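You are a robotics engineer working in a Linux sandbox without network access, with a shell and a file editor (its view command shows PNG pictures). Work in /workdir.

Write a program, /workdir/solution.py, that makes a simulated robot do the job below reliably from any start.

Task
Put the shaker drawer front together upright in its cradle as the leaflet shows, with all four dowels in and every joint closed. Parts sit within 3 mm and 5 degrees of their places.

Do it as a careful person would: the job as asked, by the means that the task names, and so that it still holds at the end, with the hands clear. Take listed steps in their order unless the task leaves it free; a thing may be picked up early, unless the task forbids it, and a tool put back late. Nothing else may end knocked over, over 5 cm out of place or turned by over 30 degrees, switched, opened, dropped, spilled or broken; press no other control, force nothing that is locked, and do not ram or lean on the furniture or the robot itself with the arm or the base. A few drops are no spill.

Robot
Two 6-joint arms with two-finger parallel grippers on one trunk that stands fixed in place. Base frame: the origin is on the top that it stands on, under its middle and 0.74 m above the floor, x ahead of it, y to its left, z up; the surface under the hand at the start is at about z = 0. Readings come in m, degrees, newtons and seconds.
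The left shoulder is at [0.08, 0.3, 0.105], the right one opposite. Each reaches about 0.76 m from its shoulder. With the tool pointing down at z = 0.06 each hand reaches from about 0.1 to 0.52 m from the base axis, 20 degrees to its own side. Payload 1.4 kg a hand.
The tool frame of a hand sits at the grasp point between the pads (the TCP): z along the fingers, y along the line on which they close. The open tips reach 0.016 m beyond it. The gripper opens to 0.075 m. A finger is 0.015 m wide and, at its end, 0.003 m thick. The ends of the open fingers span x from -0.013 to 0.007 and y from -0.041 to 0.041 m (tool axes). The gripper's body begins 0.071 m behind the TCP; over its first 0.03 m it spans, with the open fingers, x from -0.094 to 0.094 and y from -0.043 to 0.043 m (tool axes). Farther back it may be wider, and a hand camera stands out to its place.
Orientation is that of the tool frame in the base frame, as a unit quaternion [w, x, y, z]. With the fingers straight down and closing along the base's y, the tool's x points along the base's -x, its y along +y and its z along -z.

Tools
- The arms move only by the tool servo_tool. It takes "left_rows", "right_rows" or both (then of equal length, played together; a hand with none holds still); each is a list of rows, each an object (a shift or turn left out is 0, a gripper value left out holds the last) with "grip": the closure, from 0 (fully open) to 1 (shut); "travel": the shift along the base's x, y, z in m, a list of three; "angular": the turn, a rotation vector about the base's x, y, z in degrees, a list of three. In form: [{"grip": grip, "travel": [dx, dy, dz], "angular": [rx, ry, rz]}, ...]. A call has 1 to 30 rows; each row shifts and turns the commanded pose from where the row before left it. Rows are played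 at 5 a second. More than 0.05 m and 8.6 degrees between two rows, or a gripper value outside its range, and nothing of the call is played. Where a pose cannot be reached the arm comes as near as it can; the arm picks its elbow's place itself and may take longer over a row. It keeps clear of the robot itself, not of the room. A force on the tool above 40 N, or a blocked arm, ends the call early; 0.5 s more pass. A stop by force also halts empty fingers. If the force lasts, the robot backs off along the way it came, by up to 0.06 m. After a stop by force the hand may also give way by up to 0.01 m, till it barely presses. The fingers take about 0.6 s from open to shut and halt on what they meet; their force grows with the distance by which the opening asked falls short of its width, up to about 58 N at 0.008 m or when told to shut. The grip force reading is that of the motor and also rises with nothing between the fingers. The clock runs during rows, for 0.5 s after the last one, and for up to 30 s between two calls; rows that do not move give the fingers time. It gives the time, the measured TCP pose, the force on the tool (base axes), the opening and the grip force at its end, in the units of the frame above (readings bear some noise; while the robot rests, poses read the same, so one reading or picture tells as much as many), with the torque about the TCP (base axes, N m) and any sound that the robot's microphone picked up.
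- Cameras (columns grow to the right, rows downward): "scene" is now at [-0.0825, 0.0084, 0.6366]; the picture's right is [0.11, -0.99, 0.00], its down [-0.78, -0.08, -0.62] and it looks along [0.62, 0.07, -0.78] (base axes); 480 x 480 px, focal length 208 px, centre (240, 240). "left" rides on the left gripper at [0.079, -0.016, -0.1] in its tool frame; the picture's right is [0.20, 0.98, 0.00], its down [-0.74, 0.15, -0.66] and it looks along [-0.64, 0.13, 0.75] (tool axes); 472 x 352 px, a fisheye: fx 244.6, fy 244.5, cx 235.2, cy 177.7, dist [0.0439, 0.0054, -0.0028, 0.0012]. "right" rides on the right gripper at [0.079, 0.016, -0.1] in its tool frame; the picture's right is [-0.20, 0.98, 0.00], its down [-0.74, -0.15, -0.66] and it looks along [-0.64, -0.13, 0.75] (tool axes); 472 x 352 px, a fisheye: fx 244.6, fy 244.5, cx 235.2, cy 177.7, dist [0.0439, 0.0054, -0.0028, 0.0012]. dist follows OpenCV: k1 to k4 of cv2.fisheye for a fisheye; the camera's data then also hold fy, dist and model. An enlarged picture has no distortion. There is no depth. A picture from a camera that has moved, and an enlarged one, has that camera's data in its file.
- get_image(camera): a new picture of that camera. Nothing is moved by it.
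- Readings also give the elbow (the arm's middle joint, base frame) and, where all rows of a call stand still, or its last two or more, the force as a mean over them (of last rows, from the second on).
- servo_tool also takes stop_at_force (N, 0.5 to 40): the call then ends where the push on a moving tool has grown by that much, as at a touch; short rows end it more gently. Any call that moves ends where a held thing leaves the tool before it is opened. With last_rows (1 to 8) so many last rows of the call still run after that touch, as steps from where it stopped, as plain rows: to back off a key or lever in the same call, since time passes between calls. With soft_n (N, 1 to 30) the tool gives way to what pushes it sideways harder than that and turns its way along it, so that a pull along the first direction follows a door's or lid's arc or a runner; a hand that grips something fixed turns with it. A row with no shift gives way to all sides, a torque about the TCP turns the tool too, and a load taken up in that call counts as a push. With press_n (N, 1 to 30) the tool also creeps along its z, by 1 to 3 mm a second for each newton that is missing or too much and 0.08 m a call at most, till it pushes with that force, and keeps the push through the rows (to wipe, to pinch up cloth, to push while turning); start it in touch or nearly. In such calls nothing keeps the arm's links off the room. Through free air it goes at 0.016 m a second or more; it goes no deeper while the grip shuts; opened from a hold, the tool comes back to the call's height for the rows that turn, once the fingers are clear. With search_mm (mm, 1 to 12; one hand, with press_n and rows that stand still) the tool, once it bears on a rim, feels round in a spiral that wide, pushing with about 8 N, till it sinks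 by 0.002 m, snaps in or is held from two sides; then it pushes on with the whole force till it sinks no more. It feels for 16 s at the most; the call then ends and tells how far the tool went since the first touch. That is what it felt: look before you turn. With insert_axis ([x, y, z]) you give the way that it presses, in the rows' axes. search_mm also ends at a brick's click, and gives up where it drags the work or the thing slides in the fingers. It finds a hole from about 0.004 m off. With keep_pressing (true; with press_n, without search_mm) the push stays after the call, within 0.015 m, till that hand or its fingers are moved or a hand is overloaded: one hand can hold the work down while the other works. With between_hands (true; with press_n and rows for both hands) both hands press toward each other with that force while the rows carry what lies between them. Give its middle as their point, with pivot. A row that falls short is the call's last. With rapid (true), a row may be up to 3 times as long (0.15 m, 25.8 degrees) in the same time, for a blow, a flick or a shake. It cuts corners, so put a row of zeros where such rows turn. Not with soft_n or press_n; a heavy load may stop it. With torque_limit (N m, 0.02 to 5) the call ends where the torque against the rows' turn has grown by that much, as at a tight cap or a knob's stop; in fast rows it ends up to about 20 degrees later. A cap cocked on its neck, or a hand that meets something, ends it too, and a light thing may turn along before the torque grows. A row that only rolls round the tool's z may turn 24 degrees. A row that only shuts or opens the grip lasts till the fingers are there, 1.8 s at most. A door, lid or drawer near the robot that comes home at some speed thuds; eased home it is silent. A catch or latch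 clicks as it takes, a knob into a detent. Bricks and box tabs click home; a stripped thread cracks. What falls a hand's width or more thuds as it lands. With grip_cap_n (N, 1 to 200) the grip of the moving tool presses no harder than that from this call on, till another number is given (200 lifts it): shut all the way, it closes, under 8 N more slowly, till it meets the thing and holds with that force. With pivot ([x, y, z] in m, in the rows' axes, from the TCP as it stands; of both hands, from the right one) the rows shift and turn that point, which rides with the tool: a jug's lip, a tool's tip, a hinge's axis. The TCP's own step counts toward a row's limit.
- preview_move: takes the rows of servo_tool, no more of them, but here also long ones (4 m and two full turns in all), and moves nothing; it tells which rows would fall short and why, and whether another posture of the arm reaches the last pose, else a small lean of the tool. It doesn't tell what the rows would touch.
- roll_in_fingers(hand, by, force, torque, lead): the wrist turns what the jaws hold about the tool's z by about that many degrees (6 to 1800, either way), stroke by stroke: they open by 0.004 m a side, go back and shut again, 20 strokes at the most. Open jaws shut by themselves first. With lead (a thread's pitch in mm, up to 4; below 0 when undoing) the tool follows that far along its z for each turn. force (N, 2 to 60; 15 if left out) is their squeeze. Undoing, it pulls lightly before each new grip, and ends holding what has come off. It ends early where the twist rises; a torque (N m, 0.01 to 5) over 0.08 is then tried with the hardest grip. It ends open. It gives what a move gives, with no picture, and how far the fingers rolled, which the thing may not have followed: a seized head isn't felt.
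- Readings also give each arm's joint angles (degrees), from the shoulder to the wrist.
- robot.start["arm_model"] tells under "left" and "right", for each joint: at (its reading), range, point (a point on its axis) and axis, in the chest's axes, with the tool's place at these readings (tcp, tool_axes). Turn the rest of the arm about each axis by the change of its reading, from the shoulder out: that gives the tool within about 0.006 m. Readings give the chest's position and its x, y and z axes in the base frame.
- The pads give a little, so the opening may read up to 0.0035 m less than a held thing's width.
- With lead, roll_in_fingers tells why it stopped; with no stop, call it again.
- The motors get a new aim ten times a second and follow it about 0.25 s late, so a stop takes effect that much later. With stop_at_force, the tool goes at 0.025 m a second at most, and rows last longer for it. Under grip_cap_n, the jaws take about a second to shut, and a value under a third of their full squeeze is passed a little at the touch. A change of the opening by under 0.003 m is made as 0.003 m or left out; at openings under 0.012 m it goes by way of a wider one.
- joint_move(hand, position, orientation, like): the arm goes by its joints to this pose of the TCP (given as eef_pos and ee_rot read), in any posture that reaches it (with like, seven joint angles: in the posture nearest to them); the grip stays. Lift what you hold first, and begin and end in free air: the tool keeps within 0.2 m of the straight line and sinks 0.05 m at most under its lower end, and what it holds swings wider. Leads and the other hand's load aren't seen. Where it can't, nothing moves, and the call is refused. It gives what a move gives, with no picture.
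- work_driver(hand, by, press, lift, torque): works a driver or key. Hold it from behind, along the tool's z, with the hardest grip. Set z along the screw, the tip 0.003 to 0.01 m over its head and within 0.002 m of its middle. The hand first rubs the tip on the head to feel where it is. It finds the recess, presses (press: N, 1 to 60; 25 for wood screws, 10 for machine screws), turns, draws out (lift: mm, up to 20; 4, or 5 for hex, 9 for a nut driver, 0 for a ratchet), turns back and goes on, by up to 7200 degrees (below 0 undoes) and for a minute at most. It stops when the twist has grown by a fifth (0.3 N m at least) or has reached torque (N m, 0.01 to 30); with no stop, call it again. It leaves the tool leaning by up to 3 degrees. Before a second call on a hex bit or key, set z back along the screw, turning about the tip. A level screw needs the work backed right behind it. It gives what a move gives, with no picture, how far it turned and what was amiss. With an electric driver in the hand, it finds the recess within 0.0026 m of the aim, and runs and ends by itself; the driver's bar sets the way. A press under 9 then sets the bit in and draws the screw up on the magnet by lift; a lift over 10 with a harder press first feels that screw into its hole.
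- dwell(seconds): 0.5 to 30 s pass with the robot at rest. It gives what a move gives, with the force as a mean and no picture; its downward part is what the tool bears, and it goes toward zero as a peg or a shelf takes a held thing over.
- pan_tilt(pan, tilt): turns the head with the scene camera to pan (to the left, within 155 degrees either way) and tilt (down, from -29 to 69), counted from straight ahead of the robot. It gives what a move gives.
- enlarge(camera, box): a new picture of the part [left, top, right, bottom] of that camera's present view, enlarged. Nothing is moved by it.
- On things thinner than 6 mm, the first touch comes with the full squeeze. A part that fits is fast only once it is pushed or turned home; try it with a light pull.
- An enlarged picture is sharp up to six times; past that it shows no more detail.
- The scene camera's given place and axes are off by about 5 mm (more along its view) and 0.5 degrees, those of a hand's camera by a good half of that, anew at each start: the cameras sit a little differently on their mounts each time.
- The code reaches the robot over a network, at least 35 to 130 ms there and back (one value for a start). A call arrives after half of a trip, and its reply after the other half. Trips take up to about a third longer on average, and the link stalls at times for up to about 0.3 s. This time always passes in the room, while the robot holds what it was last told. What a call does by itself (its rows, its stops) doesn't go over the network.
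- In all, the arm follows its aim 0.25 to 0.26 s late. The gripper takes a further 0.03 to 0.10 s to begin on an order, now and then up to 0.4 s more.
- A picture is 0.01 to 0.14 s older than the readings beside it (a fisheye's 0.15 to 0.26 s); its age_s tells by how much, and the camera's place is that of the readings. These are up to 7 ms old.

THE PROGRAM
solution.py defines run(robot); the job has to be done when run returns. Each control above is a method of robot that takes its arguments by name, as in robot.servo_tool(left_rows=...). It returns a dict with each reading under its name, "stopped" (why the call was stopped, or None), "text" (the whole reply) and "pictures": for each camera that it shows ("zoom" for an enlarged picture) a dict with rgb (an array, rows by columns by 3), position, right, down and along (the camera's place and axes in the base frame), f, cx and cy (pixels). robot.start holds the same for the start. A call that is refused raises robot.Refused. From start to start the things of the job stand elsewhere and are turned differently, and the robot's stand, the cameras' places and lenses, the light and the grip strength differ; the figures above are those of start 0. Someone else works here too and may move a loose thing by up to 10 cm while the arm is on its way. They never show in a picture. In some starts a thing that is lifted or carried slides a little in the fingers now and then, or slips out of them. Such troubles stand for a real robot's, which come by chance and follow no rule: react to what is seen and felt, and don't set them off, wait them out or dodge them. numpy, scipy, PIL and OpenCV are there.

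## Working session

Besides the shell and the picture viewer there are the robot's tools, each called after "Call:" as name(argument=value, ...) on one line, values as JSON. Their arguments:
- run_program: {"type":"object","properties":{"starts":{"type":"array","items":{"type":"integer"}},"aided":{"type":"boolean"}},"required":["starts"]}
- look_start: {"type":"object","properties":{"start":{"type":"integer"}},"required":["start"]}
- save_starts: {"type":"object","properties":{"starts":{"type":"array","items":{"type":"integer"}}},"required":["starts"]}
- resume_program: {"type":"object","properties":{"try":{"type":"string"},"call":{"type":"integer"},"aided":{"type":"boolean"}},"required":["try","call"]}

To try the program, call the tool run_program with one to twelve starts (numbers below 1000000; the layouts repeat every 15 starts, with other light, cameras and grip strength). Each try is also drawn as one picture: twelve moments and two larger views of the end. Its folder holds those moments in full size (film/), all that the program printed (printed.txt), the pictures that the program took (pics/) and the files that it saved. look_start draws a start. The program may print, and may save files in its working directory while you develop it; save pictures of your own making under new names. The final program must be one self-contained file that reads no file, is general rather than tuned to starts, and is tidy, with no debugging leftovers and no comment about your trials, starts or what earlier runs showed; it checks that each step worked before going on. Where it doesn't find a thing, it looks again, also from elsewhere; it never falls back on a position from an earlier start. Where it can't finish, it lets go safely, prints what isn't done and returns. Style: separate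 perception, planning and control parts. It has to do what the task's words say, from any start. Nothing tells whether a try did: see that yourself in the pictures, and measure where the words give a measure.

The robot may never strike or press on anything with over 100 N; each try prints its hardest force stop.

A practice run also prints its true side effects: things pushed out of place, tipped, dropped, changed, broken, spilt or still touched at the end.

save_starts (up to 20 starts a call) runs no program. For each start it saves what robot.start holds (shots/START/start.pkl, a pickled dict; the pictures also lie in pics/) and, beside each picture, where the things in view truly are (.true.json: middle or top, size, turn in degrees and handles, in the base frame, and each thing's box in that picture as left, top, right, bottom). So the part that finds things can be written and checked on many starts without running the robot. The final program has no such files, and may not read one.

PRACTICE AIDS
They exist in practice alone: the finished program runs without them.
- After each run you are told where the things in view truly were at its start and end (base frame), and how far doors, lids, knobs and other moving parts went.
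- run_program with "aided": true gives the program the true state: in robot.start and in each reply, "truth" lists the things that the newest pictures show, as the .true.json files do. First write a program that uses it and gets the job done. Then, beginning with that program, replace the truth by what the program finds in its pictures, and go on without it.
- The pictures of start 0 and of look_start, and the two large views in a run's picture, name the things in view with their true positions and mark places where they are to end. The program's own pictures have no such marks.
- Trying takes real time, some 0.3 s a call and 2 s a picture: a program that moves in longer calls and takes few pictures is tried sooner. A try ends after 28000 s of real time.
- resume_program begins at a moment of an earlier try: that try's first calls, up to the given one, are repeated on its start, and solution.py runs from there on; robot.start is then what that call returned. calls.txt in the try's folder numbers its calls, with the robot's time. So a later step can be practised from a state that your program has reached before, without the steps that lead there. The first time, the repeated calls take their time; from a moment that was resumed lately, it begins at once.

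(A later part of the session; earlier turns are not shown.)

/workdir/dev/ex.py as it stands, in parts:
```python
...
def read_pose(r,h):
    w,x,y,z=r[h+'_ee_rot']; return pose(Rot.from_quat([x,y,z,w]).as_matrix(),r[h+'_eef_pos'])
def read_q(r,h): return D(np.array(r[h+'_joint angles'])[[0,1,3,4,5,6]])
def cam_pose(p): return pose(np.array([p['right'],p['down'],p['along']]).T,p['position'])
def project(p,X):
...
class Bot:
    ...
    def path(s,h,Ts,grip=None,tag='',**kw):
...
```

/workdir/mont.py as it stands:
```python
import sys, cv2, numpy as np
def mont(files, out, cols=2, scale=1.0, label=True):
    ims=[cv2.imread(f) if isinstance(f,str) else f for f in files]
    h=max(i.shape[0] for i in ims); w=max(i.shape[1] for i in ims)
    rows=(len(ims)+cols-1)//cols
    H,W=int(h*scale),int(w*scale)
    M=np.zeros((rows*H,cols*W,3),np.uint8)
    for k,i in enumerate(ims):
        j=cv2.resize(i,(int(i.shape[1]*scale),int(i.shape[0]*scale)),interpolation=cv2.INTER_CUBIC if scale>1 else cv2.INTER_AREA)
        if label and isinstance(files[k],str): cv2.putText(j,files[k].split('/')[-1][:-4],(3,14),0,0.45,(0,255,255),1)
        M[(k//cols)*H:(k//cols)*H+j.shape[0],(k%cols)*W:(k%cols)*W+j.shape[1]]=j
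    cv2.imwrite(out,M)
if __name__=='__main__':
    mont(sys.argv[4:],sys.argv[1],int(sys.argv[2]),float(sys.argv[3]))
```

```bash
mkdir -p /workdir/src && cd /workdir/src && cat > a_geometry.py <<'EOF'
"""Assembles a shaker drawer front upright in its cradle.

The file has four parts: geometry (poses, part drawings, arm kinematics), perception (finding and
measuring parts in pictures), planning (grasps and free paths) and control (moves and job steps).
"""
import itertools
import math

import cv2
import numpy as np
from scipy import ndimage
from scipy.spatial import ConvexHull
from scipy.spatial.transform import Rotation

MM = 0.001
DEG = math.pi / 180
HANDS = ("left", "right")
UP = np.array([0.0, 0.0, 1.0])


# ======================================================================================
# Geometry: poses
# ======================================================================================

def unit(v):
    return v / np.linalg.norm(v, axis=-1, keepdims=True)


def rotation(vector):
    x, y, z = vector
    angle = math.sqrt(x * x + y * y + z * z)
    if angle < 1e-12:
        return np.eye(3)
    k = np.array([[0, -z, y], [z, 0, -x], [-y, x, 0]]) / angle
    return np.eye(3) + math.sin(angle) * k + (1 - math.cos(angle)) * (k @ k)


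def rotation_vector(R):
    return Rotation.from_matrix(R).as_rotvec()


def pose(R=None, p=None):
    T = np.eye(4)
    if R is not None:
        T[:3, :3] = R
    if p is not None:
        T[:3, 3] = p
    return T


def shift(x=0.0, y=0.0, z=0.0):
    return pose(None, (x, y, z))


def turn(x=0.0, y=0.0, z=0.0):
    return pose(rotation((x, y, z)))


def inverse(T):
    return pose(T[:3, :3].T, -T[:3, :3].T @ T[:3, 3])


def transform(T, points):
    return np.asarray(points) @ T[:3, :3].T + T[:3, 3]


def nudged(T, step):
    """T moved by a (shift, rotation vector) step that is given in its own axes."""
    return T @ pose(rotation(step[3:]), step[:3])


def step_between(A, B):
    """The step for which nudged(A, step) is B."""
    D = inverse(A) @ B
    return np.r_[D[:3, 3], rotation_vector(D[:3, :3])]


def blend(A, B, share):
    return nudged(A, step_between(A, B) * share)


def heading(T):
    return math.atan2(T[1, 0], T[0, 0])


def lean(T):
    """Angle between the z axis of T and the vertical."""
    return math.acos(min(1.0, max(-1.0, T[2, 2])))


def flat_pose(x, y, yaw, z=0.0):
    return shift(x, y, z) @ turn(z=yaw)


# ======================================================================================
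# Geometry: solids and the drawings of the parts
# ======================================================================================

class Solid:
    """A convex piece of one material: its corners, face planes and edges."""

    def __init__(self, corners, material):
        corners = np.asarray(corners, float)
        hull = ConvexHull(corners)
        _, first, face_of = np.unique(np.round(hull.equations * [1, 1, 1, 100], 4) + 0.0, axis=0,
                                      return_index=True, return_inverse=True)
        self.material = material
        self.corners = corners[hull.vertices]
        self.planes = hull.equations[first]
        ends, normals = [], []
        for i, (triangle, neighbours) in enumerate(zip(hull.simplices, hull.neighbors)):
            for k, j in enumerate(neighbours):
                if j > i and face_of[i] != face_of[j]:
                    ends.append(corners[np.delete(triangle, k)])
                    normals.append([hull.equations[i, :3], hull.equations[j, :3]])
        self.edges = np.array(ends)
        self.edge_normals = np.array(normals)
        self.centre = (self.corners.min(0) + self.corners.max(0)) / 2
        self.radius = np.linalg.norm(self.corners - self.centre, axis=1).max()


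def box_corners(xs, ys, zs):
    return np.array(list(itertools.product(xs, ys, zs)), float) * MM


def box(xs, ys, zs, material):
    return Solid(box_corners(xs, ys, zs), material)


def ring(x, y, z, radius, count=20):
    a = np.arange(count) * 2 * math.pi / count
    return np.c_[x + radius * np.cos(a), y + radius * np.sin(a), np.full(count, z)] * MM


class Shape:
    """Convex solids, and the rims of the holes that are bored in them."""

    def __init__(self, solids, rims=()):
        self.solids = solids
        self.corners = np.vstack([s.corners for s in solids])
        self.low, self.high = self.corners.min(0), self.corners.max(0)
        self.edges = np.concatenate([s.edges for s in solids] + [r[0] for r in rims])
        self.edge_normals = np.concatenate([s.edge_normals for s in solids] + [r[1] for r in rims])
        self.is_rim = np.arange(len(self.edges)) >= sum(len(s.edges) for s in solids)
EOF
cat > /workdir/dev/shapes0.py <<'EOF'
import sys; sys.path.insert(0,'/workdir/src')
from a_geometry import *
def rim(x,z,r,up,clear=0.0):
    p=ring(x,0,z,r*1.006,24); e=np.stack([p,np.roll(p,-1,0)],1)
    e=e[np.abs(e.mean(1)[:,1])>clear*MM]
    inward=unit(np.array([x,0,z])*MM-e.mean(1))
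    return e,np.stack([np.tile([0,0,up],(len(e),1)),inward],1)
def cradle(L=214,W=40,h=11.5,H=32.5,a=85,b=155,gi=9.9,go=27.8,ch=3,ei=190.4,eo=208.2,ew=25,ch2=3):
    s=[box((-L,L),(-W,W),(0,h),'brown')]
    for e in(-1,1):
        for f in(-1,1):
            s.append(Solid(np.vstack([box_corners((e*a,e*b),(f*gi,f*go),(h,H-ch2)),box_corners((e*a,e*b),(f*(gi+ch),f*go),(H,))]),'brown'))
        s.append(Solid(np.vstack([box_corners((e*ei,e*eo),(-ew,ew),(h,H-ch2)),box_corners((e*(ei+ch),e*eo),(-ew,ew),(H,))]),'brown'))
    return Shape(s)
def rail(L=190,t=9.5,h=25,g=3.3,d=10,hx=165,r=5.2):
    s=[box((-L,L),(-t,t),(-h,h-d),'wood')]+[box((-L,L),(f*g,f*t),(h-d,h),'wood') for f in(-1,1)]
    return Shape(s,[rim(e*hx,h,r,1,3.6) for e in(-1,1)])
def tenon(x0,x1,t,h,H,c,e):
    return Solid(np.vstack([box_corners((x0,x1),(-t,t),(e*h,e*(H-c))),box_corners((x0+c,x1-c),(-t+c,t-c),(e*H,))]),'wood')
def stile(w=25,t=9.5,h=45,H=53,g=3.3,d=10,tt=3,c=1,r=5.2,t0=-25,t1=-7,t2=7,t3=15,hx=0):
    s=[box((-w,w-d),(-t,t),(-h,h),'wood')]+[box((w-d,w),(f*g,f*t),(-h,h),'wood') for f in(-1,1)]
    s+=[tenon(a,b,tt,h,H,c,e) for e in(-1,1) for a,b in((t0,t1),(t2,t3))]
    return Shape(s,[rim(hx,e*h,r,e) for e in(-1,1)])
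def muntin(w=20,t=9.5,h=45,H=53,g=3.3,d=10,tt=3,c=1,t3=10):
    s=[box((d-w,w-d),(-t,t),(-h,h),'wood')]+[box((e*(w-d),e*w),(f*g,f*t),(-h,h),'wood') for f in(-1,1) for e in(-1,1)]
    s+=[tenon(-t3,t3,tt,h,H,c,e) for e in(-1,1)]
    return Shape(s)
def panel(w=68.5,t=3,h=53,c=0.8):
    return Shape([Solid(np.vstack([box_corners((-w,w),(-t,t),(c-h,h-c)),box_corners((c-w,w-c),(c-t,t-c),(-h,h))]),'panel')])
def dowel(r=5,h=19,r2=3.5,c=2.5):
    return Shape([Solid(np.vstack([ring(0,0,e*z,q) for e in(-1,1) for z,q in((h-c,r),(h,r2))]),'dowel')])
def holder(L=80,W=30,h=19): return Shape([box((-L,L),(-W,W),(0,h),'brown')])
EOF
cat > /workdir/src/c_edges.py <<'EOF'
from a_geometry import *
# ======================================================================================
# Perception: pictures, and fitting the drawings to the edges in them
# ======================================================================================

# Tint of each material as (log red/green, log blue/green); shadows hardly change it.
TINTS = {"table": (-0.33, -0.07), "wood": (0.10, -0.30), "brown": (0.32, -0.24),
         "dowel": (0.33, -0.52), "panel": (0.0, 0.03), "paper": (0.0, 0.0), "robot": (0.0, 0.0)}
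MATERIALS = list(TINTS)
TINT_TABLE = np.array(list(TINTS.values()))
TABLE, ROBOT = MATERIALS.index("table"), MATERIALS.index("robot")


class Frame:
    """A pose that a fit may change."""

    def __init__(self, T):
        self.T = np.array(T)


class Body:
    """A shape that rides on a frame."""

    def __init__(self, name, shape, frame, offset=None):
        self.name, self.shape, self.frame = name, shape, frame
        self.offset = np.eye(4) if offset is None else offset

    @property
    def T(self):
        return self.frame.T @ self.offset


class Picture:
    """An image with its lens model; `frame` is the pose of the camera that took it."""

    def __init__(self, data, frame=None):
        self.rgb = np.asarray(data["rgb"])
        self.height, self.width = self.rgb.shape[:2]
        self.focal = np.array([data["f"], data.get("fy", data["f"])], float)
        self.fisheye = np.array(data["dist"], float) if data.get("model") == "fisheye" else None
        self.centre = np.array([data["cx"], data["cy"]], float)
        axes = np.array([data["right"], data["down"], data["along"]], float).T
        self.given = pose(Rotation.from_matrix(axes).as_matrix(), data["position"])
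        self.frame = frame or Frame(self.given)
        self._smoothed = {}

    def _bend(self, angle):
        return angle * np.polyval(np.r_[self.fisheye[::-1], 1.0], angle ** 2)

    def pixels(self, local):
        """Pixel coordinates of points in the camera's own axes."""
        if self.fisheye is None:
            return self.centre + self.focal * local[..., :2] / np.maximum(local[..., 2:], 1e-4)
        across = np.maximum(np.linalg.norm(local[..., :2], axis=-1, keepdims=True), 1e-9)
        return self.centre + self.focal * local[..., :2] / across * self._bend(np.arctan2(across, local[..., 2:]))

    def project(self, points):
        return self.pixels(transform(inverse(self.frame.T), points))

    def rays(self, pixels):
        """Unit directions, in the world's axes, that the pixels look along."""
        xy = (pixels - self.centre) / self.focal
        if self.fisheye is None:
            local = unit(np.c_[xy, np.ones(len(xy))])
        else:
            bent = np.maximum(np.linalg.norm(xy, axis=1, keepdims=True), 1e-9)
            angle = bent.copy()
            for _ in range(6):
                angle *= bent / self._bend(angle)
            local = np.c_[xy / bent * np.sin(angle), np.cos(angle)]
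        return local @ self.frame.T[:3, :3].T

    def contains(self, pixels, border=0.0):
        return np.all((pixels > border) & (pixels < np.array([self.width, self.height]) - border), axis=-1)

    def colours(self, pixels, blur=0.7):
        """Smoothed colour at the pixels (any leading shape)."""
        if blur not in self._smoothed:
            self._smoothed[blur] = cv2.GaussianBlur(self.rgb.astype(np.float32), (0, 0), blur)
        at = (pixels - 0.5).astype(np.float32)
        at = at.reshape(len(at), -1, 2)
        found = cv2.remap(self._smoothed[blur], at[..., 0], at[..., 1], cv2.INTER_CUBIC,
                          borderMode=cv2.BORDER_REPLICATE)
        return np.maximum(found, 0).reshape(pixels.shape[:-1] + (3,))


def tint_of(colours):
    logs = np.log(colours + 6.0)
    return np.stack([logs[..., 0] - logs[..., 1], logs[..., 2] - logs[..., 1]], -1)


def cast(origin, directions, bodies):
    """What each ray meets first: distance, material, surface normal and index of the body."""
    count = len(directions)
    distance = np.where(directions[:, 2] < -1e-3, -origin[2] / np.minimum(directions[:, 2], -1e-3), 9.0)
    material, owner = np.full(count, TABLE), np.full(count, -1)
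    normal = np.tile(UP, (count, 1))
    for index, body in enumerate(bodies):
        T = body.T
        start, along = transform(inverse(T), origin), directions @ T[:3, :3]
        for solid in body.shape.solids:
            to_centre = solid.centre - start
            near = np.flatnonzero(to_centre @ to_centre - (along @ to_centre) ** 2 < solid.radius ** 2)
            if not len(near):
                continue
            slope = along[near] @ solid.planes[:, :3].T
            slope[np.abs(slope) < 1e-12] = 1e-12
            reach = -(solid.planes[:, :3] @ start + solid.planes[:, 3]) / slope
            entering = np.where(slope < 0, reach, -np.inf)
            face, enter = entering.argmax(1), entering.max(1)
            hit = (enter < np.where(slope > 0, reach, np.inf).min(1)) & (enter > 0) & (enter < distance[near])
            rays = near[hit]
            distance[rays], material[rays], owner[rays] = enter[hit], MATERIALS.index(solid.material), index
            normal[rays] = solid.planes[face[hit], :3] @ T[:3, :3].T
    return distance, material, normal, owner


class Outline:
    """Points on those edges of a body that a picture should show, and the change of tint across each."""

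    def __init__(self, picture, body, scene, spacing=7.0, gap=2.5):
        self.picture, self.body = picture, body
        eye = picture.frame.T[:3, 3]
        points, tangents, edge, share = self._spread(body.shape, transform(inverse(body.T), eye), spacing)
        self.points, self.tangents, self.edge, self.share = points, tangents, edge, share
        self.contrast = np.zeros((len(points), 2))
        pixels, normals = self.in_picture()
        inside = picture.contains(pixels, 4.0) & (self.local()[:, 2] > 0.02)
        self._keep(inside)
        pixels, normals = pixels[inside], normals[inside]
        if not len(pixels):
            return
        offsets = np.array([-gap, -0.3, 0.0, 0.3, gap])
        probes = pixels[:, None] + offsets[:, None] * normals[:, None]
        distance, material, surface, _ = (a.reshape((len(pixels), 5) + a.shape[1:]) for a in
                                          cast(eye, picture.rays(probes.reshape(-1, 2)), scene))

        def alike(i, j, cosine):
            return ((material[:, i] == material[:, j]) & ((surface[:, i] * surface[:, j]).sum(1) > cosine)
                    & (np.abs(distance[:, i] - distance[:, j]) < 0.03 * distance[:, i]))

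        seen = distance[:, 2] > np.linalg.norm(self.local(), axis=1) - 0.3 * MM
        distinct = ~alike(1, 3, 0.9) | body.shape.is_rim[self.edge]
        round_side = (material[:, 1] == MATERIALS.index("dowel")) | (material[:, 3] == MATERIALS.index("dowel"))
        changes = material[:, 1] != material[:, 3]
        lone = np.where(changes & round_side, (material[:, 0] == material[:, 1]) & (material[:, 3] == material[:, 4]),
                        alike(0, 1, 0.9) & alike(3, 4, 0.9))
        self.contrast = TINT_TABLE[material[:, 3]] - TINT_TABLE[material[:, 1]]
        self._keep(seen & distinct & lone & (material != ROBOT).all(1))

    def _spread(self, shape, eye, spacing):
        ends, normals = shape.edges, shape.edge_normals
        facing = np.einsum("ekj,ej->ek", normals, eye - ends.mean(1)) > 0
        sharp = (normals[:, 0] * normals[:, 1]).sum(1) < 0.82
        wanted = np.where(shape.is_rim, facing[:, 0], (facing[:, 0] != facing[:, 1]) | (facing.all(1) & sharp))
        edge = np.flatnonzero(wanted)
        a, b = ends[edge, 0], ends[edge, 1]
        span = np.arccos(np.clip((unit(a - eye) * unit(b - eye)).sum(1), -1, 1)) * self.picture.focal[0]
        counts = np.where(span > 1.0, np.clip(np.maximum(span / spacing, np.minimum(span / 3, 4)), 1, 300), 0).astype(int)
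        share = np.concatenate([(np.arange(n) + 0.5) / n for n in counts] + [[]])
        edge = np.repeat(edge, counts)
        a, b = ends[edge, 0], ends[edge, 1]
        return a + share[:, None] * (b - a), unit(b - a), edge, share

    def _keep(self, mask):
        for name in ("points", "tangents", "edge", "share", "contrast"):
            setattr(self, name, getattr(self, name)[mask])

    def local(self):
        return transform(inverse(self.picture.frame.T) @ self.body.T, self.points)

    def in_picture(self):
        """Where the points fall in the picture, and the edge normals there."""
        relative = inverse(self.picture.frame.T) @ self.body.T
        local = transform(relative, self.points)
        pixels = self.picture.pixels(local)
        along = self.picture.pixels(local + 1e-4 * self.tangents @ relative[:3, :3].T) - pixels
        return pixels, unit(np.c_[-along[:, 1], along[:, 0]] + 1e-12)

    def match(self, reach):
        """Looks across each point, up to `reach` pixels away, for the edge that it stands for."""
        pixels, normals = self.in_picture()
        self.normals, self.found, self.weight = normals, pixels, np.zeros(len(pixels))
        if not len(pixels):
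            return
        stride, blur = (0.5, 0.6) if reach < 7 else (1.0, 1.2)
        offsets = np.arange(-math.ceil(reach / stride) - 3, math.ceil(reach / stride) + 4) * stride
        sideways = np.c_[normals[:, 1], -normals[:, 0]][:, None] * 1.5
        line = pixels[:, None] + offsets[:, None] * normals[:, None]
        profile = sum(self.picture.colours(line + k * sideways, blur) for k in (-1, 0, 1)) / 3
        before, after = profile[:, :-4], profile[:, 4:]
        offsets = offsets[2:-2]
        strength = np.linalg.norm(after - before, axis=2)
        size = np.linalg.norm(self.contrast, axis=1, keepdims=True)
        agreement = ((tint_of(after) - tint_of(before)) * self.contrast[:, None]).sum(2) / np.maximum(size, 0.1) ** 2
        relative = strength / (np.linalg.norm(after + before, axis=2) / 2 + 40)
        merit = np.where(size > 0.1, np.clip(agreement / 0.35, 0, 1), 0.6 * np.clip(relative / 0.09, 0, 1) * (reach < 7))
        peak = np.zeros_like(strength, bool)
        peak[:, 1:-1] = (strength[:, 1:-1] >= strength[:, :-2]) & (strength[:, 1:-1] > strength[:, 2:])
        merit = merit * peak * (relative > 0.025) * self.picture.contains(line[:, 2:-2], 1.5)
        best = (merit * np.sqrt(relative) * np.exp(-0.5 * (offsets / (0.7 * reach)) ** 2))[:, 1:-1].argmax(1) + 1
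        rows = np.arange(len(pixels))
        left, middle, right = (strength[rows, best + k] for k in (-1, 0, 1))
        vertex = np.clip(0.5 * (left - right) / np.minimum(left - 2 * middle + right, -1e-6), -0.5, 0.5)
        self.found = pixels + (offsets[best] + vertex * stride)[:, None] * normals
        self.weight = np.where(merit[rows, best] > 0.25, merit[rows, best], 0.0)

    def misses(self):
        return ((self.picture.pixels(self.local()) - self.found) * self.normals).sum(1)

    def slopes(self):
        """How the misses change with a step of the camera's frame and of the body's frame."""
        local = self.local()
        base = self.picture.pixels(local)
        gradient = np.stack([((self.picture.pixels(local + 1e-6 * axis) - base) * self.normals).sum(1) / 1e-6
                             for axis in np.eye(3)], 1)
        in_frame = gradient @ (inverse(self.picture.frame.T) @ self.body.frame.T)[:3, :3]
        on_frame = transform(self.body.offset, self.points)
        return -np.c_[gradient, np.cross(local, gradient)], np.c_[in_frame, np.cross(on_frame, in_frame)]
EOF
cat > /workdir/dev/viz.py <<'EOF'
import cv2, numpy as np
def draw(pic,outs,scale=2,tag=''):
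    im=cv2.resize(pic.rgb[:,:,::-1],None,fx=scale,fy=scale,interpolation=cv2.INTER_CUBIC)
    for o in outs:
        if o.picture is not pic or not len(o.points): continue
        px,_=o.in_picture()
        if hasattr(o,'weight'): m=np.abs(o.misses()); w=o.weight
        else: m=np.zeros(len(px)); w=m
        for p,a,b in zip(px,m,w):
            c=(255,0,255) if b==0 else ((0,255,0) if a<0.7 else (0,0,255))
            cv2.circle(im,tuple((( p*scale-.5)*16).astype(int)),22,c,-1,cv2.LINE_AA,4)
    cv2.putText(im,tag,(3,16),0,0.55,(0,255,255),1)
    return im
EOF
cat > /workdir/dev/cal1.py <<'EOF'
import sys; sys.path[:0]=['/workdir/dev','/workdir/src','/workdir']
import pickle, shapes0 as S
from c_edges import *
from viz import draw
from mont import mont
def solve(outs,free,tol,iters=3):
    idx={id(f):i for i,(f,_,_) in enumerate(free)}; n=6*len(free)
    for _ in range(iters):
        H=np.zeros((n,n)); g=np.zeros(n)
        for i,(f,T0,sig) in enumerate(free):
            W=np.diag(1/np.array(sig)**2); H[6*i:6*i+6,6*i:6*i+6]+=W; g[6*i:6*i+6]+=W@step_between(f.T,T0)
        for o in outs:
            if not len(o.points): continue
            r=o.misses(); w=o.weight/(1+(r/tol)**2)**2/max(tol,1.0)**2
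            J=np.zeros((len(r),n))
            for f,s in zip((o.picture.frame,o.body.frame),o.slopes()):
                if id(f) in idx: J[:,6*idx[id(f)]:6*idx[id(f)]+6]+=s
            H+=J.T@(J*w[:,None]); g-=J.T@(w*r)
        d=np.linalg.solve(H,g)
        for i,(f,_,_) in enumerate(free): f.T=nudged(f.T,d[6*i:6*i+6])
def fit(pairs,scene,free,reaches=(14,8,5,3,2)):
    for r in reaches:
        outs=[Outline(p,b,scene) for p,b in pairs]
        for o in outs: o.match(r)
        solve(outs,free,max(r/2.5,0.7))
    return outs
def sweep(pic,bodies,scene,R=36):
    outs=[Outline(pic,b,scene) for b in bodies]; P=[];N=[];C=[]
    for o in outs:
        if len(o.points):
            p,n=o.in_picture(); k=np.linalg.norm(o.contrast,axis=1)>0.1; P.append(p[k]);N.append(n[k]);C.append(o.contrast[k])
    P,N,C=map(np.vstack,(P,N,C)); g=np.arange(-R,R+1,2.); sh=np.stack(np.meshgrid(g,g),-1).reshape(-1,2)
    at=P[:,None]+sh
    d=tint_of(pic.colours(at+3*N[:,None],2.0))-tint_of(pic.colours(at-3*N[:,None],2.0))
    a=np.clip((d*C[:,None]).sum(2)/(C**2).sum(1)[:,None],-0.7,0.7)*pic.contains(at)
    b=sh[a.sum(0).argmax()]
    r0,r1=pic.rays(np.array([P.mean(0),P.mean(0)+b]))
    pic.frame.T=pose(rotation(np.cross(r1,r0))@pic.frame.T[:3,:3],pic.frame.T[:3,3])
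    return b
L=pickle.load(open('/workdir/runs/006_start1/log.pkl','rb'))
B={}
def add(n,sh,T): B[n]=Body(n,sh,Frame(T))
add('cradle',S.cradle(),flat_pose(.377,.061,-90*DEG))
add('rail',S.rail(),flat_pose(.291,.389,-89*DEG,.025)); add('top',S.rail(),flat_pose(.168,-.18,-90*DEG,.025)@turn(x=np.pi))
add('sh',S.holder(125,35,19),flat_pose(.531,.448,-61*DEG)); add('dh',S.holder(80,30,19),flat_pose(.303,-.313,-90*DEG)); add('ph',S.holder(80,65,25),flat_pose(.514,-.278,-92*DEG))
add('sA',S.stile(),flat_pose(.489,.522,-61*DEG,.064)); add('sB',S.stile(),flat_pose(.572,.374,119*DEG,.064)); add('m',S.muntin(),flat_pose(.531,.448,-61*DEG,.064))
add('p1',S.panel(),flat_pose(.472,-.277,-92*DEG,.06)); add('p2',S.panel(),flat_pose(.556,-.28,-92*DEG,.06))
for i,y in enumerate((-.253,-.293,-.333,-.373)): add(f'd{i}',S.dowel(),flat_pose(.303,y,0,.025))
scene=list(B.values())
if __name__=='__main__':
    import time
    cam=Frame(Picture(L[5][3]['pictures']['zoom']).given)
    sp=[Picture(L[i][3]['pictures']['zoom'],cam) for i in range(5,14)]
    t=time.time()
    outs=fit([(p,b) for p in sp for b in scene],scene,[(cam,cam.T,[.005]*3+[.01]*3)]+[(b.frame,b.T,[.003,.003,1e-5,1e-4,1e-4,.02] if n in('cradle','rail','top','sh','dh','ph') else [.002,.002,.001,.02,.02,.02]) for n,b in B.items()],(20,12,8,5,3,2))
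    print(time.time()-t,step_between(sp[0].given,cam.T))
    for n,b in B.items(): print(n,(b.T[:3,3]*1000).round(1),round(heading(b.T)/DEG,2),round(lean(b.T)/DEG,2))
    mont([draw(p,outs,1.25) for p in sp],'/workdir/view/a.png',3)
    pickle.dump(({n:b.T for n,b in B.items()},cam.T),open('/workdir/dev/cal1.pkl','wb'))
EOF
python3 /workdir/dev/cal1.py
```

```text
1.4970238208770752 [-0.00710369 -0.00088843 -0.00330182  0.00278762  0.01009629  0.00146771]
cradle [380.2  60.3   0. ] -89.99 0.0
rail [290.5 389.   25. ] -88.97 0.0
top [ 167.9 -179.    25. ] -89.72 180.0
sh [530.3 447.5  -0. ] -60.6 0.0
dh [ 302.6 -312.8   -0. ] -89.91 0.0
ph [ 514.6 -278.5   -0. ] -92.44 0.0
sA [488.6 521.2  63.7] -60.88 0.08
sB [572.1 373.5  64.1] 119.24 0.73
m [530.4 447.4  63.7] -60.83 0.18
p1 [ 472.5 -276.2   59.5] -91.38 0.86
p2 [ 556.6 -279.9   59.6] -91.16 1.01
d0 [ 302.7 -253.    24.9] -0.01 0.09
d1 [ 302.8 -292.9   24.9] 0.01 0.05
d2 [ 302.9 -333.    24.9] 0.04 0.04
d3 [ 302.8 -373.    24.9] 0.0 0.12
```

View /workdir/view/a.png

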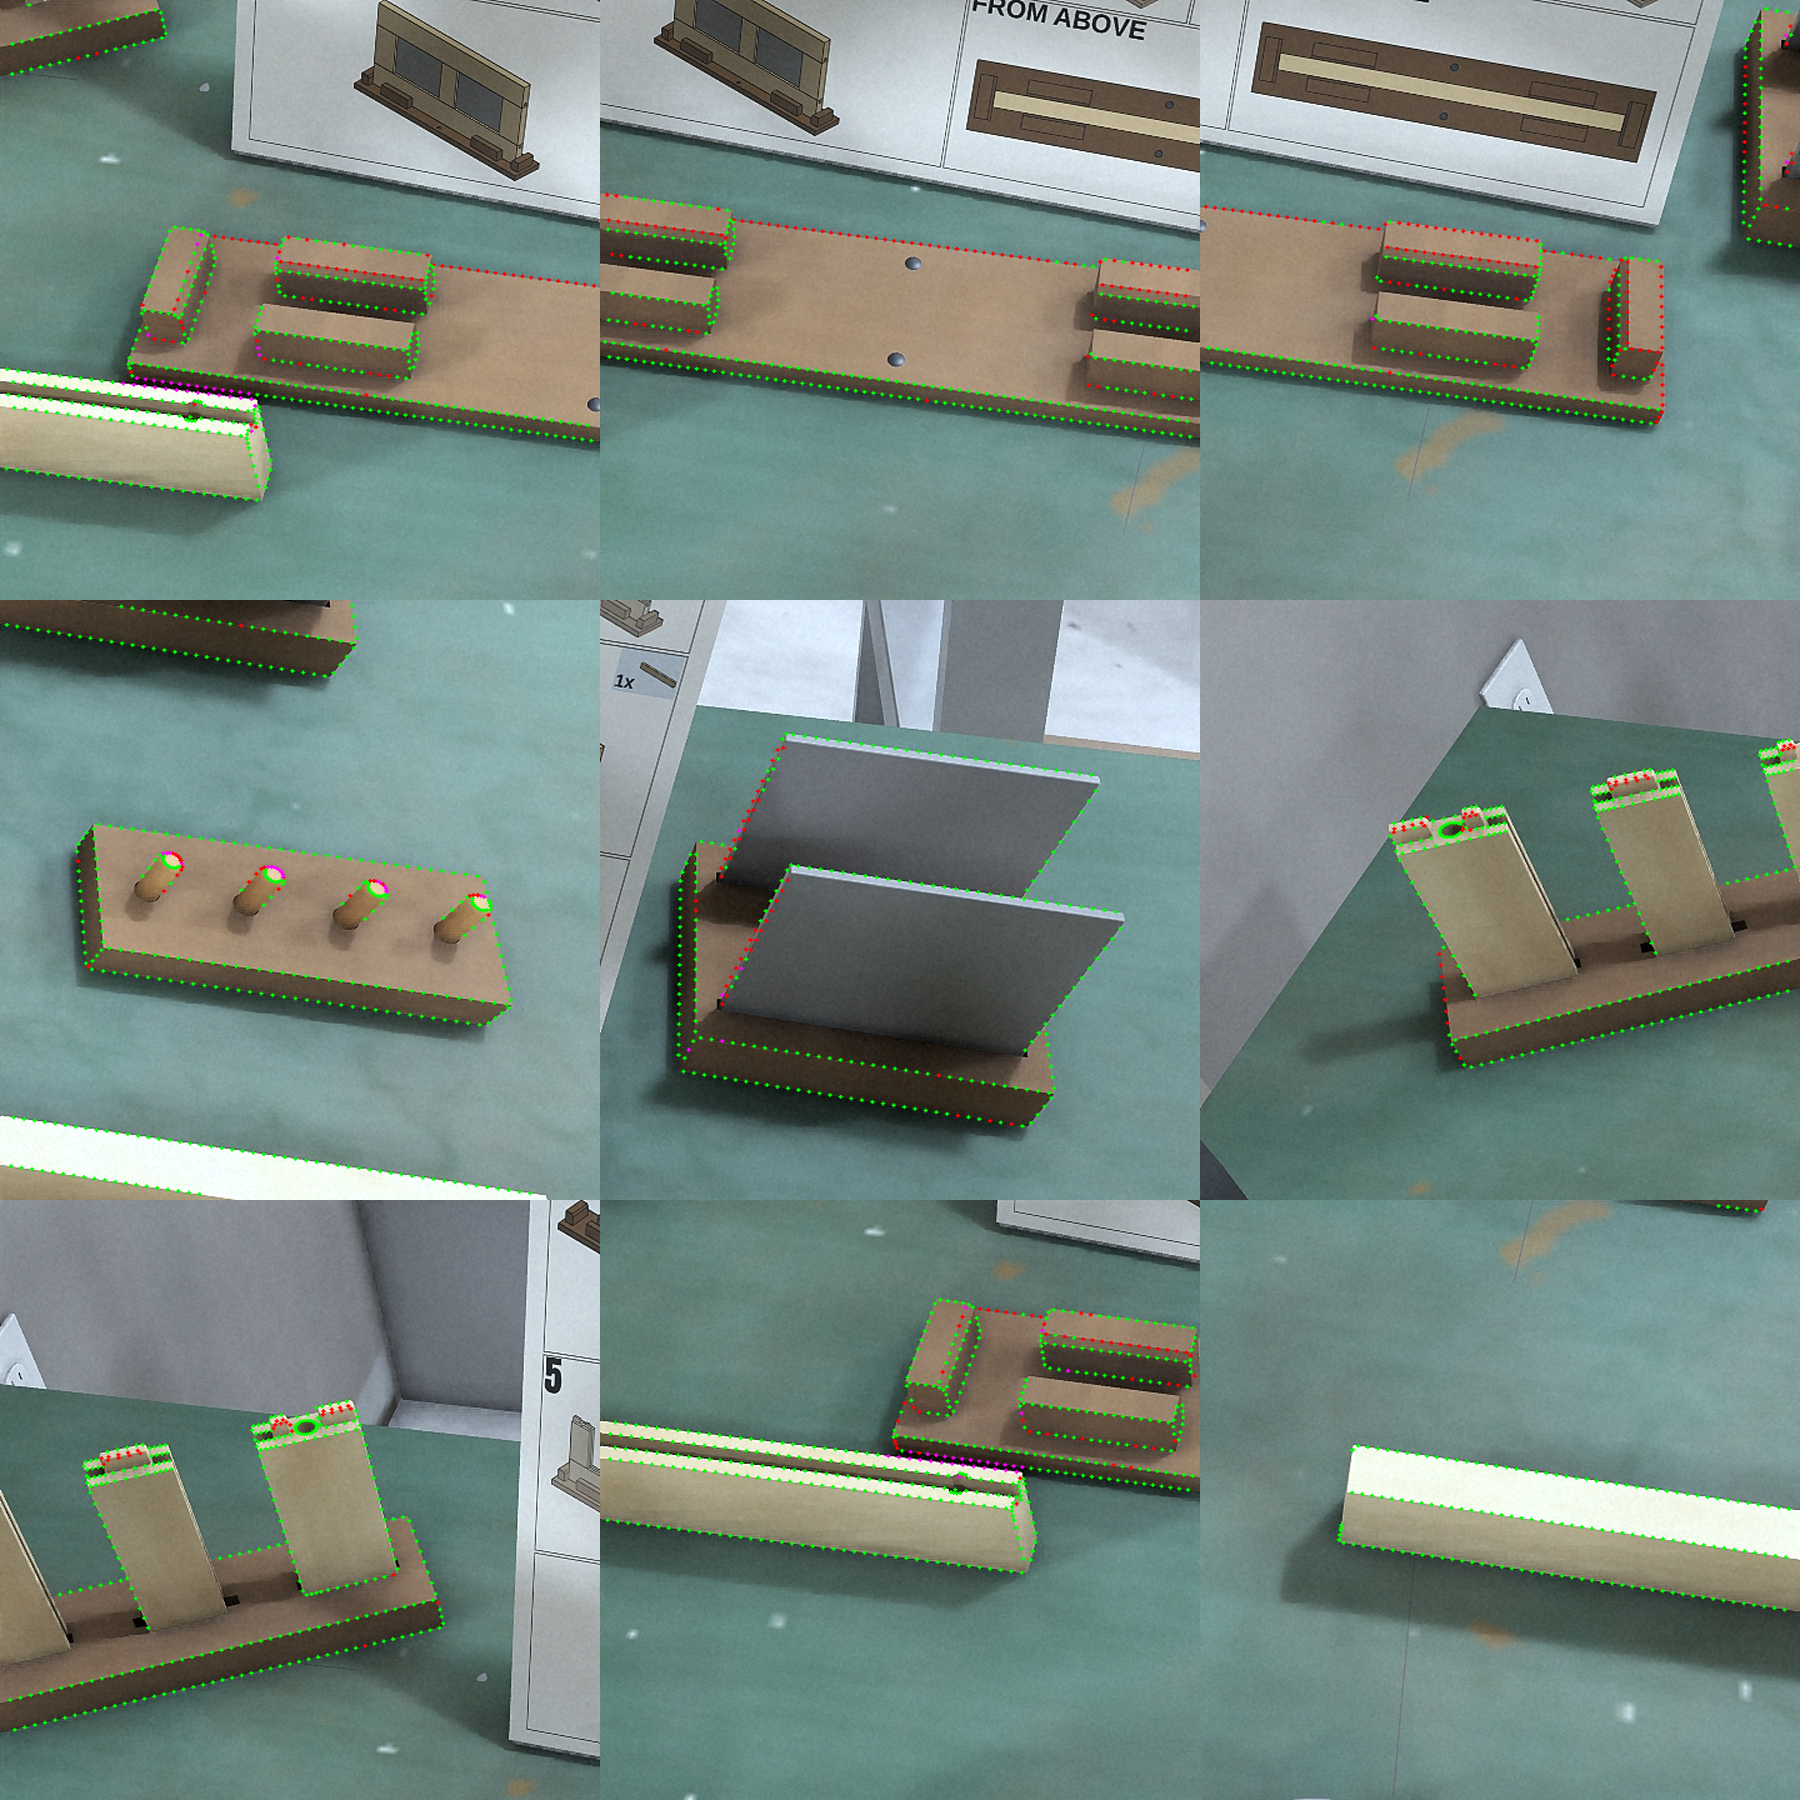

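```bash
cd /workdir/dev && cat > cal2.py <<'EOF'
from cal1 import *
import inspect, ex
Ts,camT=pickle.load(open('cal1.pkl','rb'))
for n in B: B[n].frame.T=Ts[n]
cam=Frame(camT); sp=[Picture(L[i][3]['pictures']['zoom'],cam) for i in range(5,14)]
# rough fingers
def fingers(op):
    s=[]
    for e in(-1,1):
        s.append(Solid(np.vstack([box_corners((-8,8),(e*(op-4),e*(op+7)),(20,)),box_corners((-45,20),(e*(op-5),e*(op+32)),(-45,-75))]),'robot'))
    s.append(box((-95,15),(-55,55),(-120,-62),'robot'))
    return Shape(s)
FS=fingers(37.5)
views=[]
for i,l in enumerate(L):
    if l[0]=='get_image' and l[2]['camera']!='scene':
        h=l[2]['camera']; p=Picture(l[3]['pictures'][h]); z=Picture(L[i+1][3]['pictures']['zoom'],p.frame)
        tc=inverse(ex.read_pose(l[4],h))@p.given
        sc=scene+[Body('f',FS,p.frame,inverse(tc))]
        b=sweep(p,scene,sc)
        fr=[(p.frame,p.given,[.01]*3+[.06]*3)]
        fit([(p,x) for x in scene],sc,fr,(10,8,5,3))
        outs=fit([(q,x) for x in scene for q in(p,z)],sc,fr,(8,5,3,2))
        views.append((i,h,l,p,z,sc,outs,tc))
        Tr=ex.read_pose(l[4],h); d=step_between(Tr,p.frame.T@inverse(tc))
        print(i,h,l[1],b,(d[:3]*1000).round(1),(d[3:]/DEG).round(2),l[4][h+'_joint angles'])
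mont([draw(v[3],v[6],1,str(v[0])) for v in views[::3]],'/workdir/view/a.png',4)
pickle.dump({v[0]:v[3].frame.T for v in views},open('cal2.pkl','wb'))
EOF
python3 cal2.py
```

```text
16 left stileA [12.  6.] [ 7.3 -6.7 -2.6] [ 1.12  0.57 -2.79] [-28.5, 18.9, 0.0, 74.8, 51.5, 88.2, -2.6]
19 left muntin [6. 4.] [ 6.9 -3.4 -3.8] [ 0.68  0.43 -3.21] [-19.7, 21.9, 0.0, 70.9, 52.5, 85.0, -7.7]
22 left stileB [-2. 14.] [ 7.5 -2.5 -5.3] [ 1.17  0.35 -2.52] [-8.5, 27.7, 0.0, 62.3, 54.9, 91.0, 1.1]
25 left stileB2 [ 6. 16.] [ 8.2 -6.4 -6.2] [ 0.72 -0.47 -3.49] [-14.3, 31.3, 0.0, 57.0, 59.6, 70.6, -28.5]
28 left holder [8. 4.] [ 5.  -6.2 -2.7] [ 1.34 -0.28 -2.97] [-27.0, 18.1, 0.0, 70.2, 66.9, 72.4, -33.2]
32 left railend [4. 4.] [ 5.6 -2.5 -4.1] [ 0.99 -0.01 -2.95] [17.7, 8.6, 0.0, 99.2, 71.9, 90.0, -1.8]
35 left railend2 [ 6. 10.] [ 9.5 -5.6 -3.6] [ 1.75 -0.22 -3.28] [27.0, -1.4, 0.0, 108.7, 70.8, 85.9, -62.5]
38 left railend3 [-6.  6.] [ 5.5 -2.5 -3.4] [ 0.65  0.88 -2.45] [17.5, -9.8, 0.0, 113.7, 63.3, 96.6, 26.1]
42 left cradleL [2. 2.] [ 4.1 -0.5 -3.3] [ 1.19 -0.18 -2.58] [15.0, 24.6, 0.0, 78.3, 77.0, 89.7, 15.0]
45 left cradleL [-6. 14.] [ 6.8 -2.7 -3. ] [ 1.17 -0.41 -3.04] [20.7, 24.6, 0.0, 79.0, 76.9, 90.0, -23.8]
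48 left cradleL [12.  4.] [ 9.2 -5.8 -3.2] [ 1.15 -0.28 -3.13] [25.8, 18.3, 0.0, 87.7, 74.4, 90.1, -63.7]
51 left cradleL [-2.  4.] [ 9.8 -6.5 -3.3] [ 0.88 -0.08 -2.7 ] [23.2, 12.9, 0.0, 85.5, 73.6, 72.1, -65.6]
54 left cradleL [2. 6.] [10.6 -4.7 -4. ] [ 0.48  0.09 -2.53] [30.7, 4.0, 0.0, 87.4, 71.5, 80.4, -28.0]
57 left cradleL [-6. 10.] [10.3  2.  -1.1] [ 0.85  0.37 -1.83] [40.6, 2.1, 0.0, 89.3, 69.5, 93.5, 9.7]
60 left cradleL [ 6. -2.] [ 8.4 -6.7 -7.1] [ 0.65 -0.02 -3.05] [24.9, 12.2, 0.0, 82.6, 71.3, 63.3, -61.8]
63 left cradleL [-4. 12.] [11.8  3.3 -1.2] [ 1.07  1.19 -2.07] [50.8, 30.1, 0.0, 72.7, 52.8, 92.4, 5.1]
66 left cradleL [-2.  2.] [ 7.8 -6.  -3.6] [ 1.31 -0.43 -3.08] [26.4, 21.4, 0.0, 73.0, 83.6, 75.5, -83.1]
69 left cradleL [-4.  6.] [ 7.4 -0.4 -2.1] [ 0.49  0.58 -1.95] [31.9, 2.5, 0.0, 86.9, 78.4, 97.7, 30.9]
75 right dowel [-6.  8.] [5.5 4.9 3. ] [-0.32  0.71  2.67] [-3.9, -15.1, 0.0, 125.1, 49.8, 88.7, -3.3]
78 right dowel2 [-6.  8.] [5.7 5.3 2.7] [-0.34  0.16  3.08] [-2.7, -6.9, 0.0, 117.7, 61.9, 76.9, -61.5]
82 right panel [0. 8.] [6.3 2.1 2.9] [-0.11  0.28  2.89] [4.3, 19.6, 0.0, 63.1, 77.3, 91.3, 4.1]
85 right panel2 [ 2. -8.] [5.3 6.8 2.9] [-0.42  0.37  3.34] [-12.4, 12.3, 0.0, 73.8, 74.8, 66.9, -48.1]
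89 right cradleR [ 2. 12.] [3.8 2.1 6.5] [0.96 0.43 2.54] [30.9, 37.0, 0.0, 59.4, 83.2, 90.1, 30.7]
92 right cradleR [-2. 14.] [6.2 0.9 6.3] [0.15 0.27 2.83] [35.7, 39.7, 0.0, 54.8, 85.2, 89.9, -8.7]
95 right cradleR [0. 0.] [8.4 4.4 5.1] [-0.4   1.26  3.14] [38.3, 29.7, 0.0, 70.8, 76.8, 86.3, -51.3]
98 right cradleR [ 2. 10.] [9.7 5.2 4.2] [-0.02  1.63  2.74] [38.6, 27.4, 0.0, 66.5, 74.4, 74.8, -49.6]
101 right cradleR [ 4. 16.] [10.1  3.4  7.9] [0.34 1.08 2.1 ] [46.5, 20.9, 0.0, 67.2, 72.7, 85.2, -12.6]
104 right cradleR [ 6. 10.] [9.6 0.8 8.3] [1.12 0.46 1.73] [54.3, 22.6, 0.0, 63.8, 74.8, 98.0, 23.1]
107 right cradleR [ 2. 10.] [9.6 7.  3.8] [0.11 1.44 2.93] [38.5, 22.8, 0.0, 69.6, 68.1, 67.2, -47.2]
110 right cradleR [ 2. 16.] [12.5  2.2  4.5] [0.64 1.55 1.71] [57.1, 30.2, 0.0, 69.8, 45.2, 88.1, -2.4]
113 right cradleR [0. 8.] [7.6 6.4 4.5] [-0.85  1.03  2.88] [37.4, 34.9, 0.0, 54.0, 84.6, 71.1, -71.1]
116 right cradleR [8. 6.] [6.  1.4 7.8] [0.93 0.2  2.15] [48.3, 22.3, 0.0, 62.5, 85.6, 101.0, 47.5]
```

View /workdir/view/a.png

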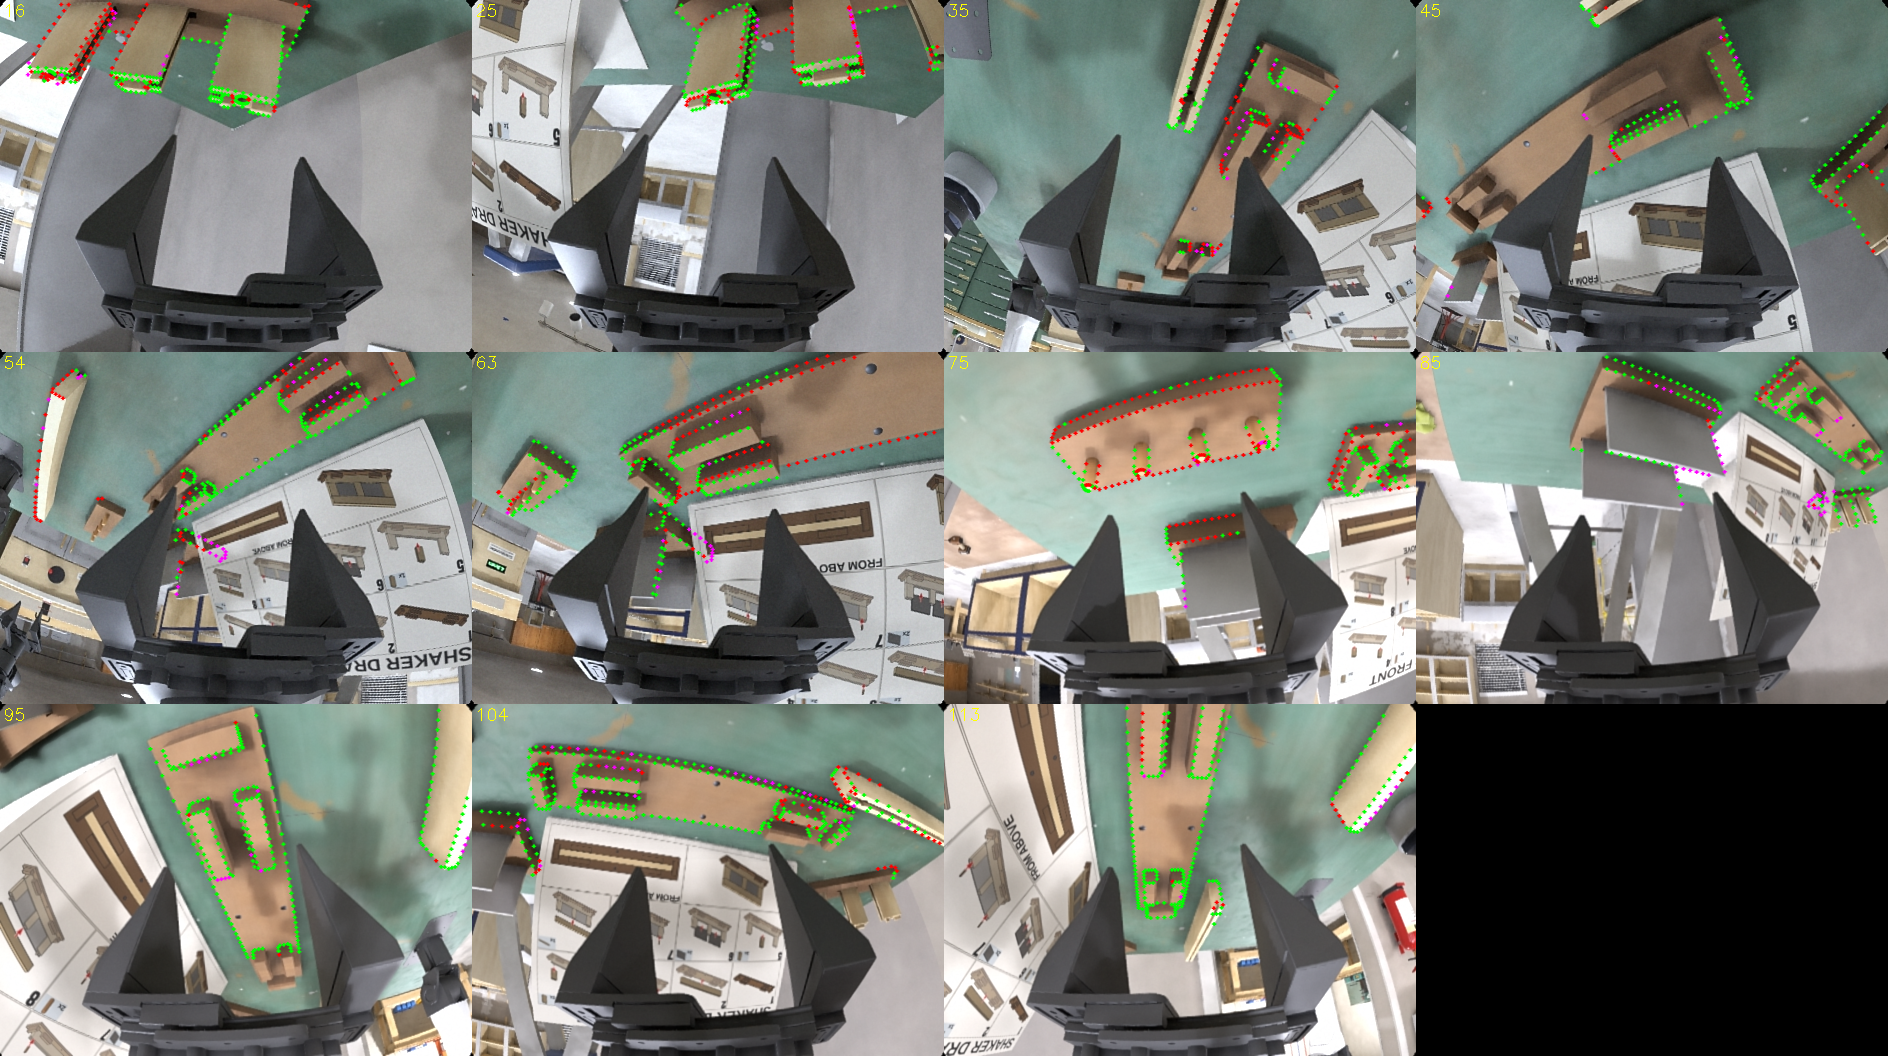

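```bash
cd /workdir/dev && cat > t.py <<'EOF'
from cal1 import *
Ts,camT=pickle.load(open('cal1.pkl','rb'))
for n in B: B[n].frame.T=Ts[n]
V=pickle.load(open('cal2.pkl','rb'))
p=Picture(L[45][3]['pictures']['left'],Frame(V[45]))
print(V[45][:3,:3]@V[45][:3,:3].T)
px=np.random.rand(5,2)*350; print(p.project(p.frame.T[:3,3]+p.rays(px)*.2)-px)
o=Outline(p,B['cradle'],scene); print(len(o.points))
cv2.imwrite('/workdir/view/a.png',draw(p,[o],2))
EOF
python3 t.py
```

```text
[[ 1.00000000e+00  3.47447930e-17  4.50731664e-16]
 [ 3.47447930e-17  1.00000000e+00 -1.68849207e-16]
 [ 4.50731664e-16 -1.68849207e-16  1.00000000e+00]]
[[-5.48213563e-09  3.25240990e-09]
 [ 1.16699539e-10 -1.72082864e-08]
 [-1.76684409e-08 -3.65732440e-08]
 [-4.77905154e-05 -3.52678372e-05]
 [ 2.84217094e-14  8.52651283e-14]]
169
```

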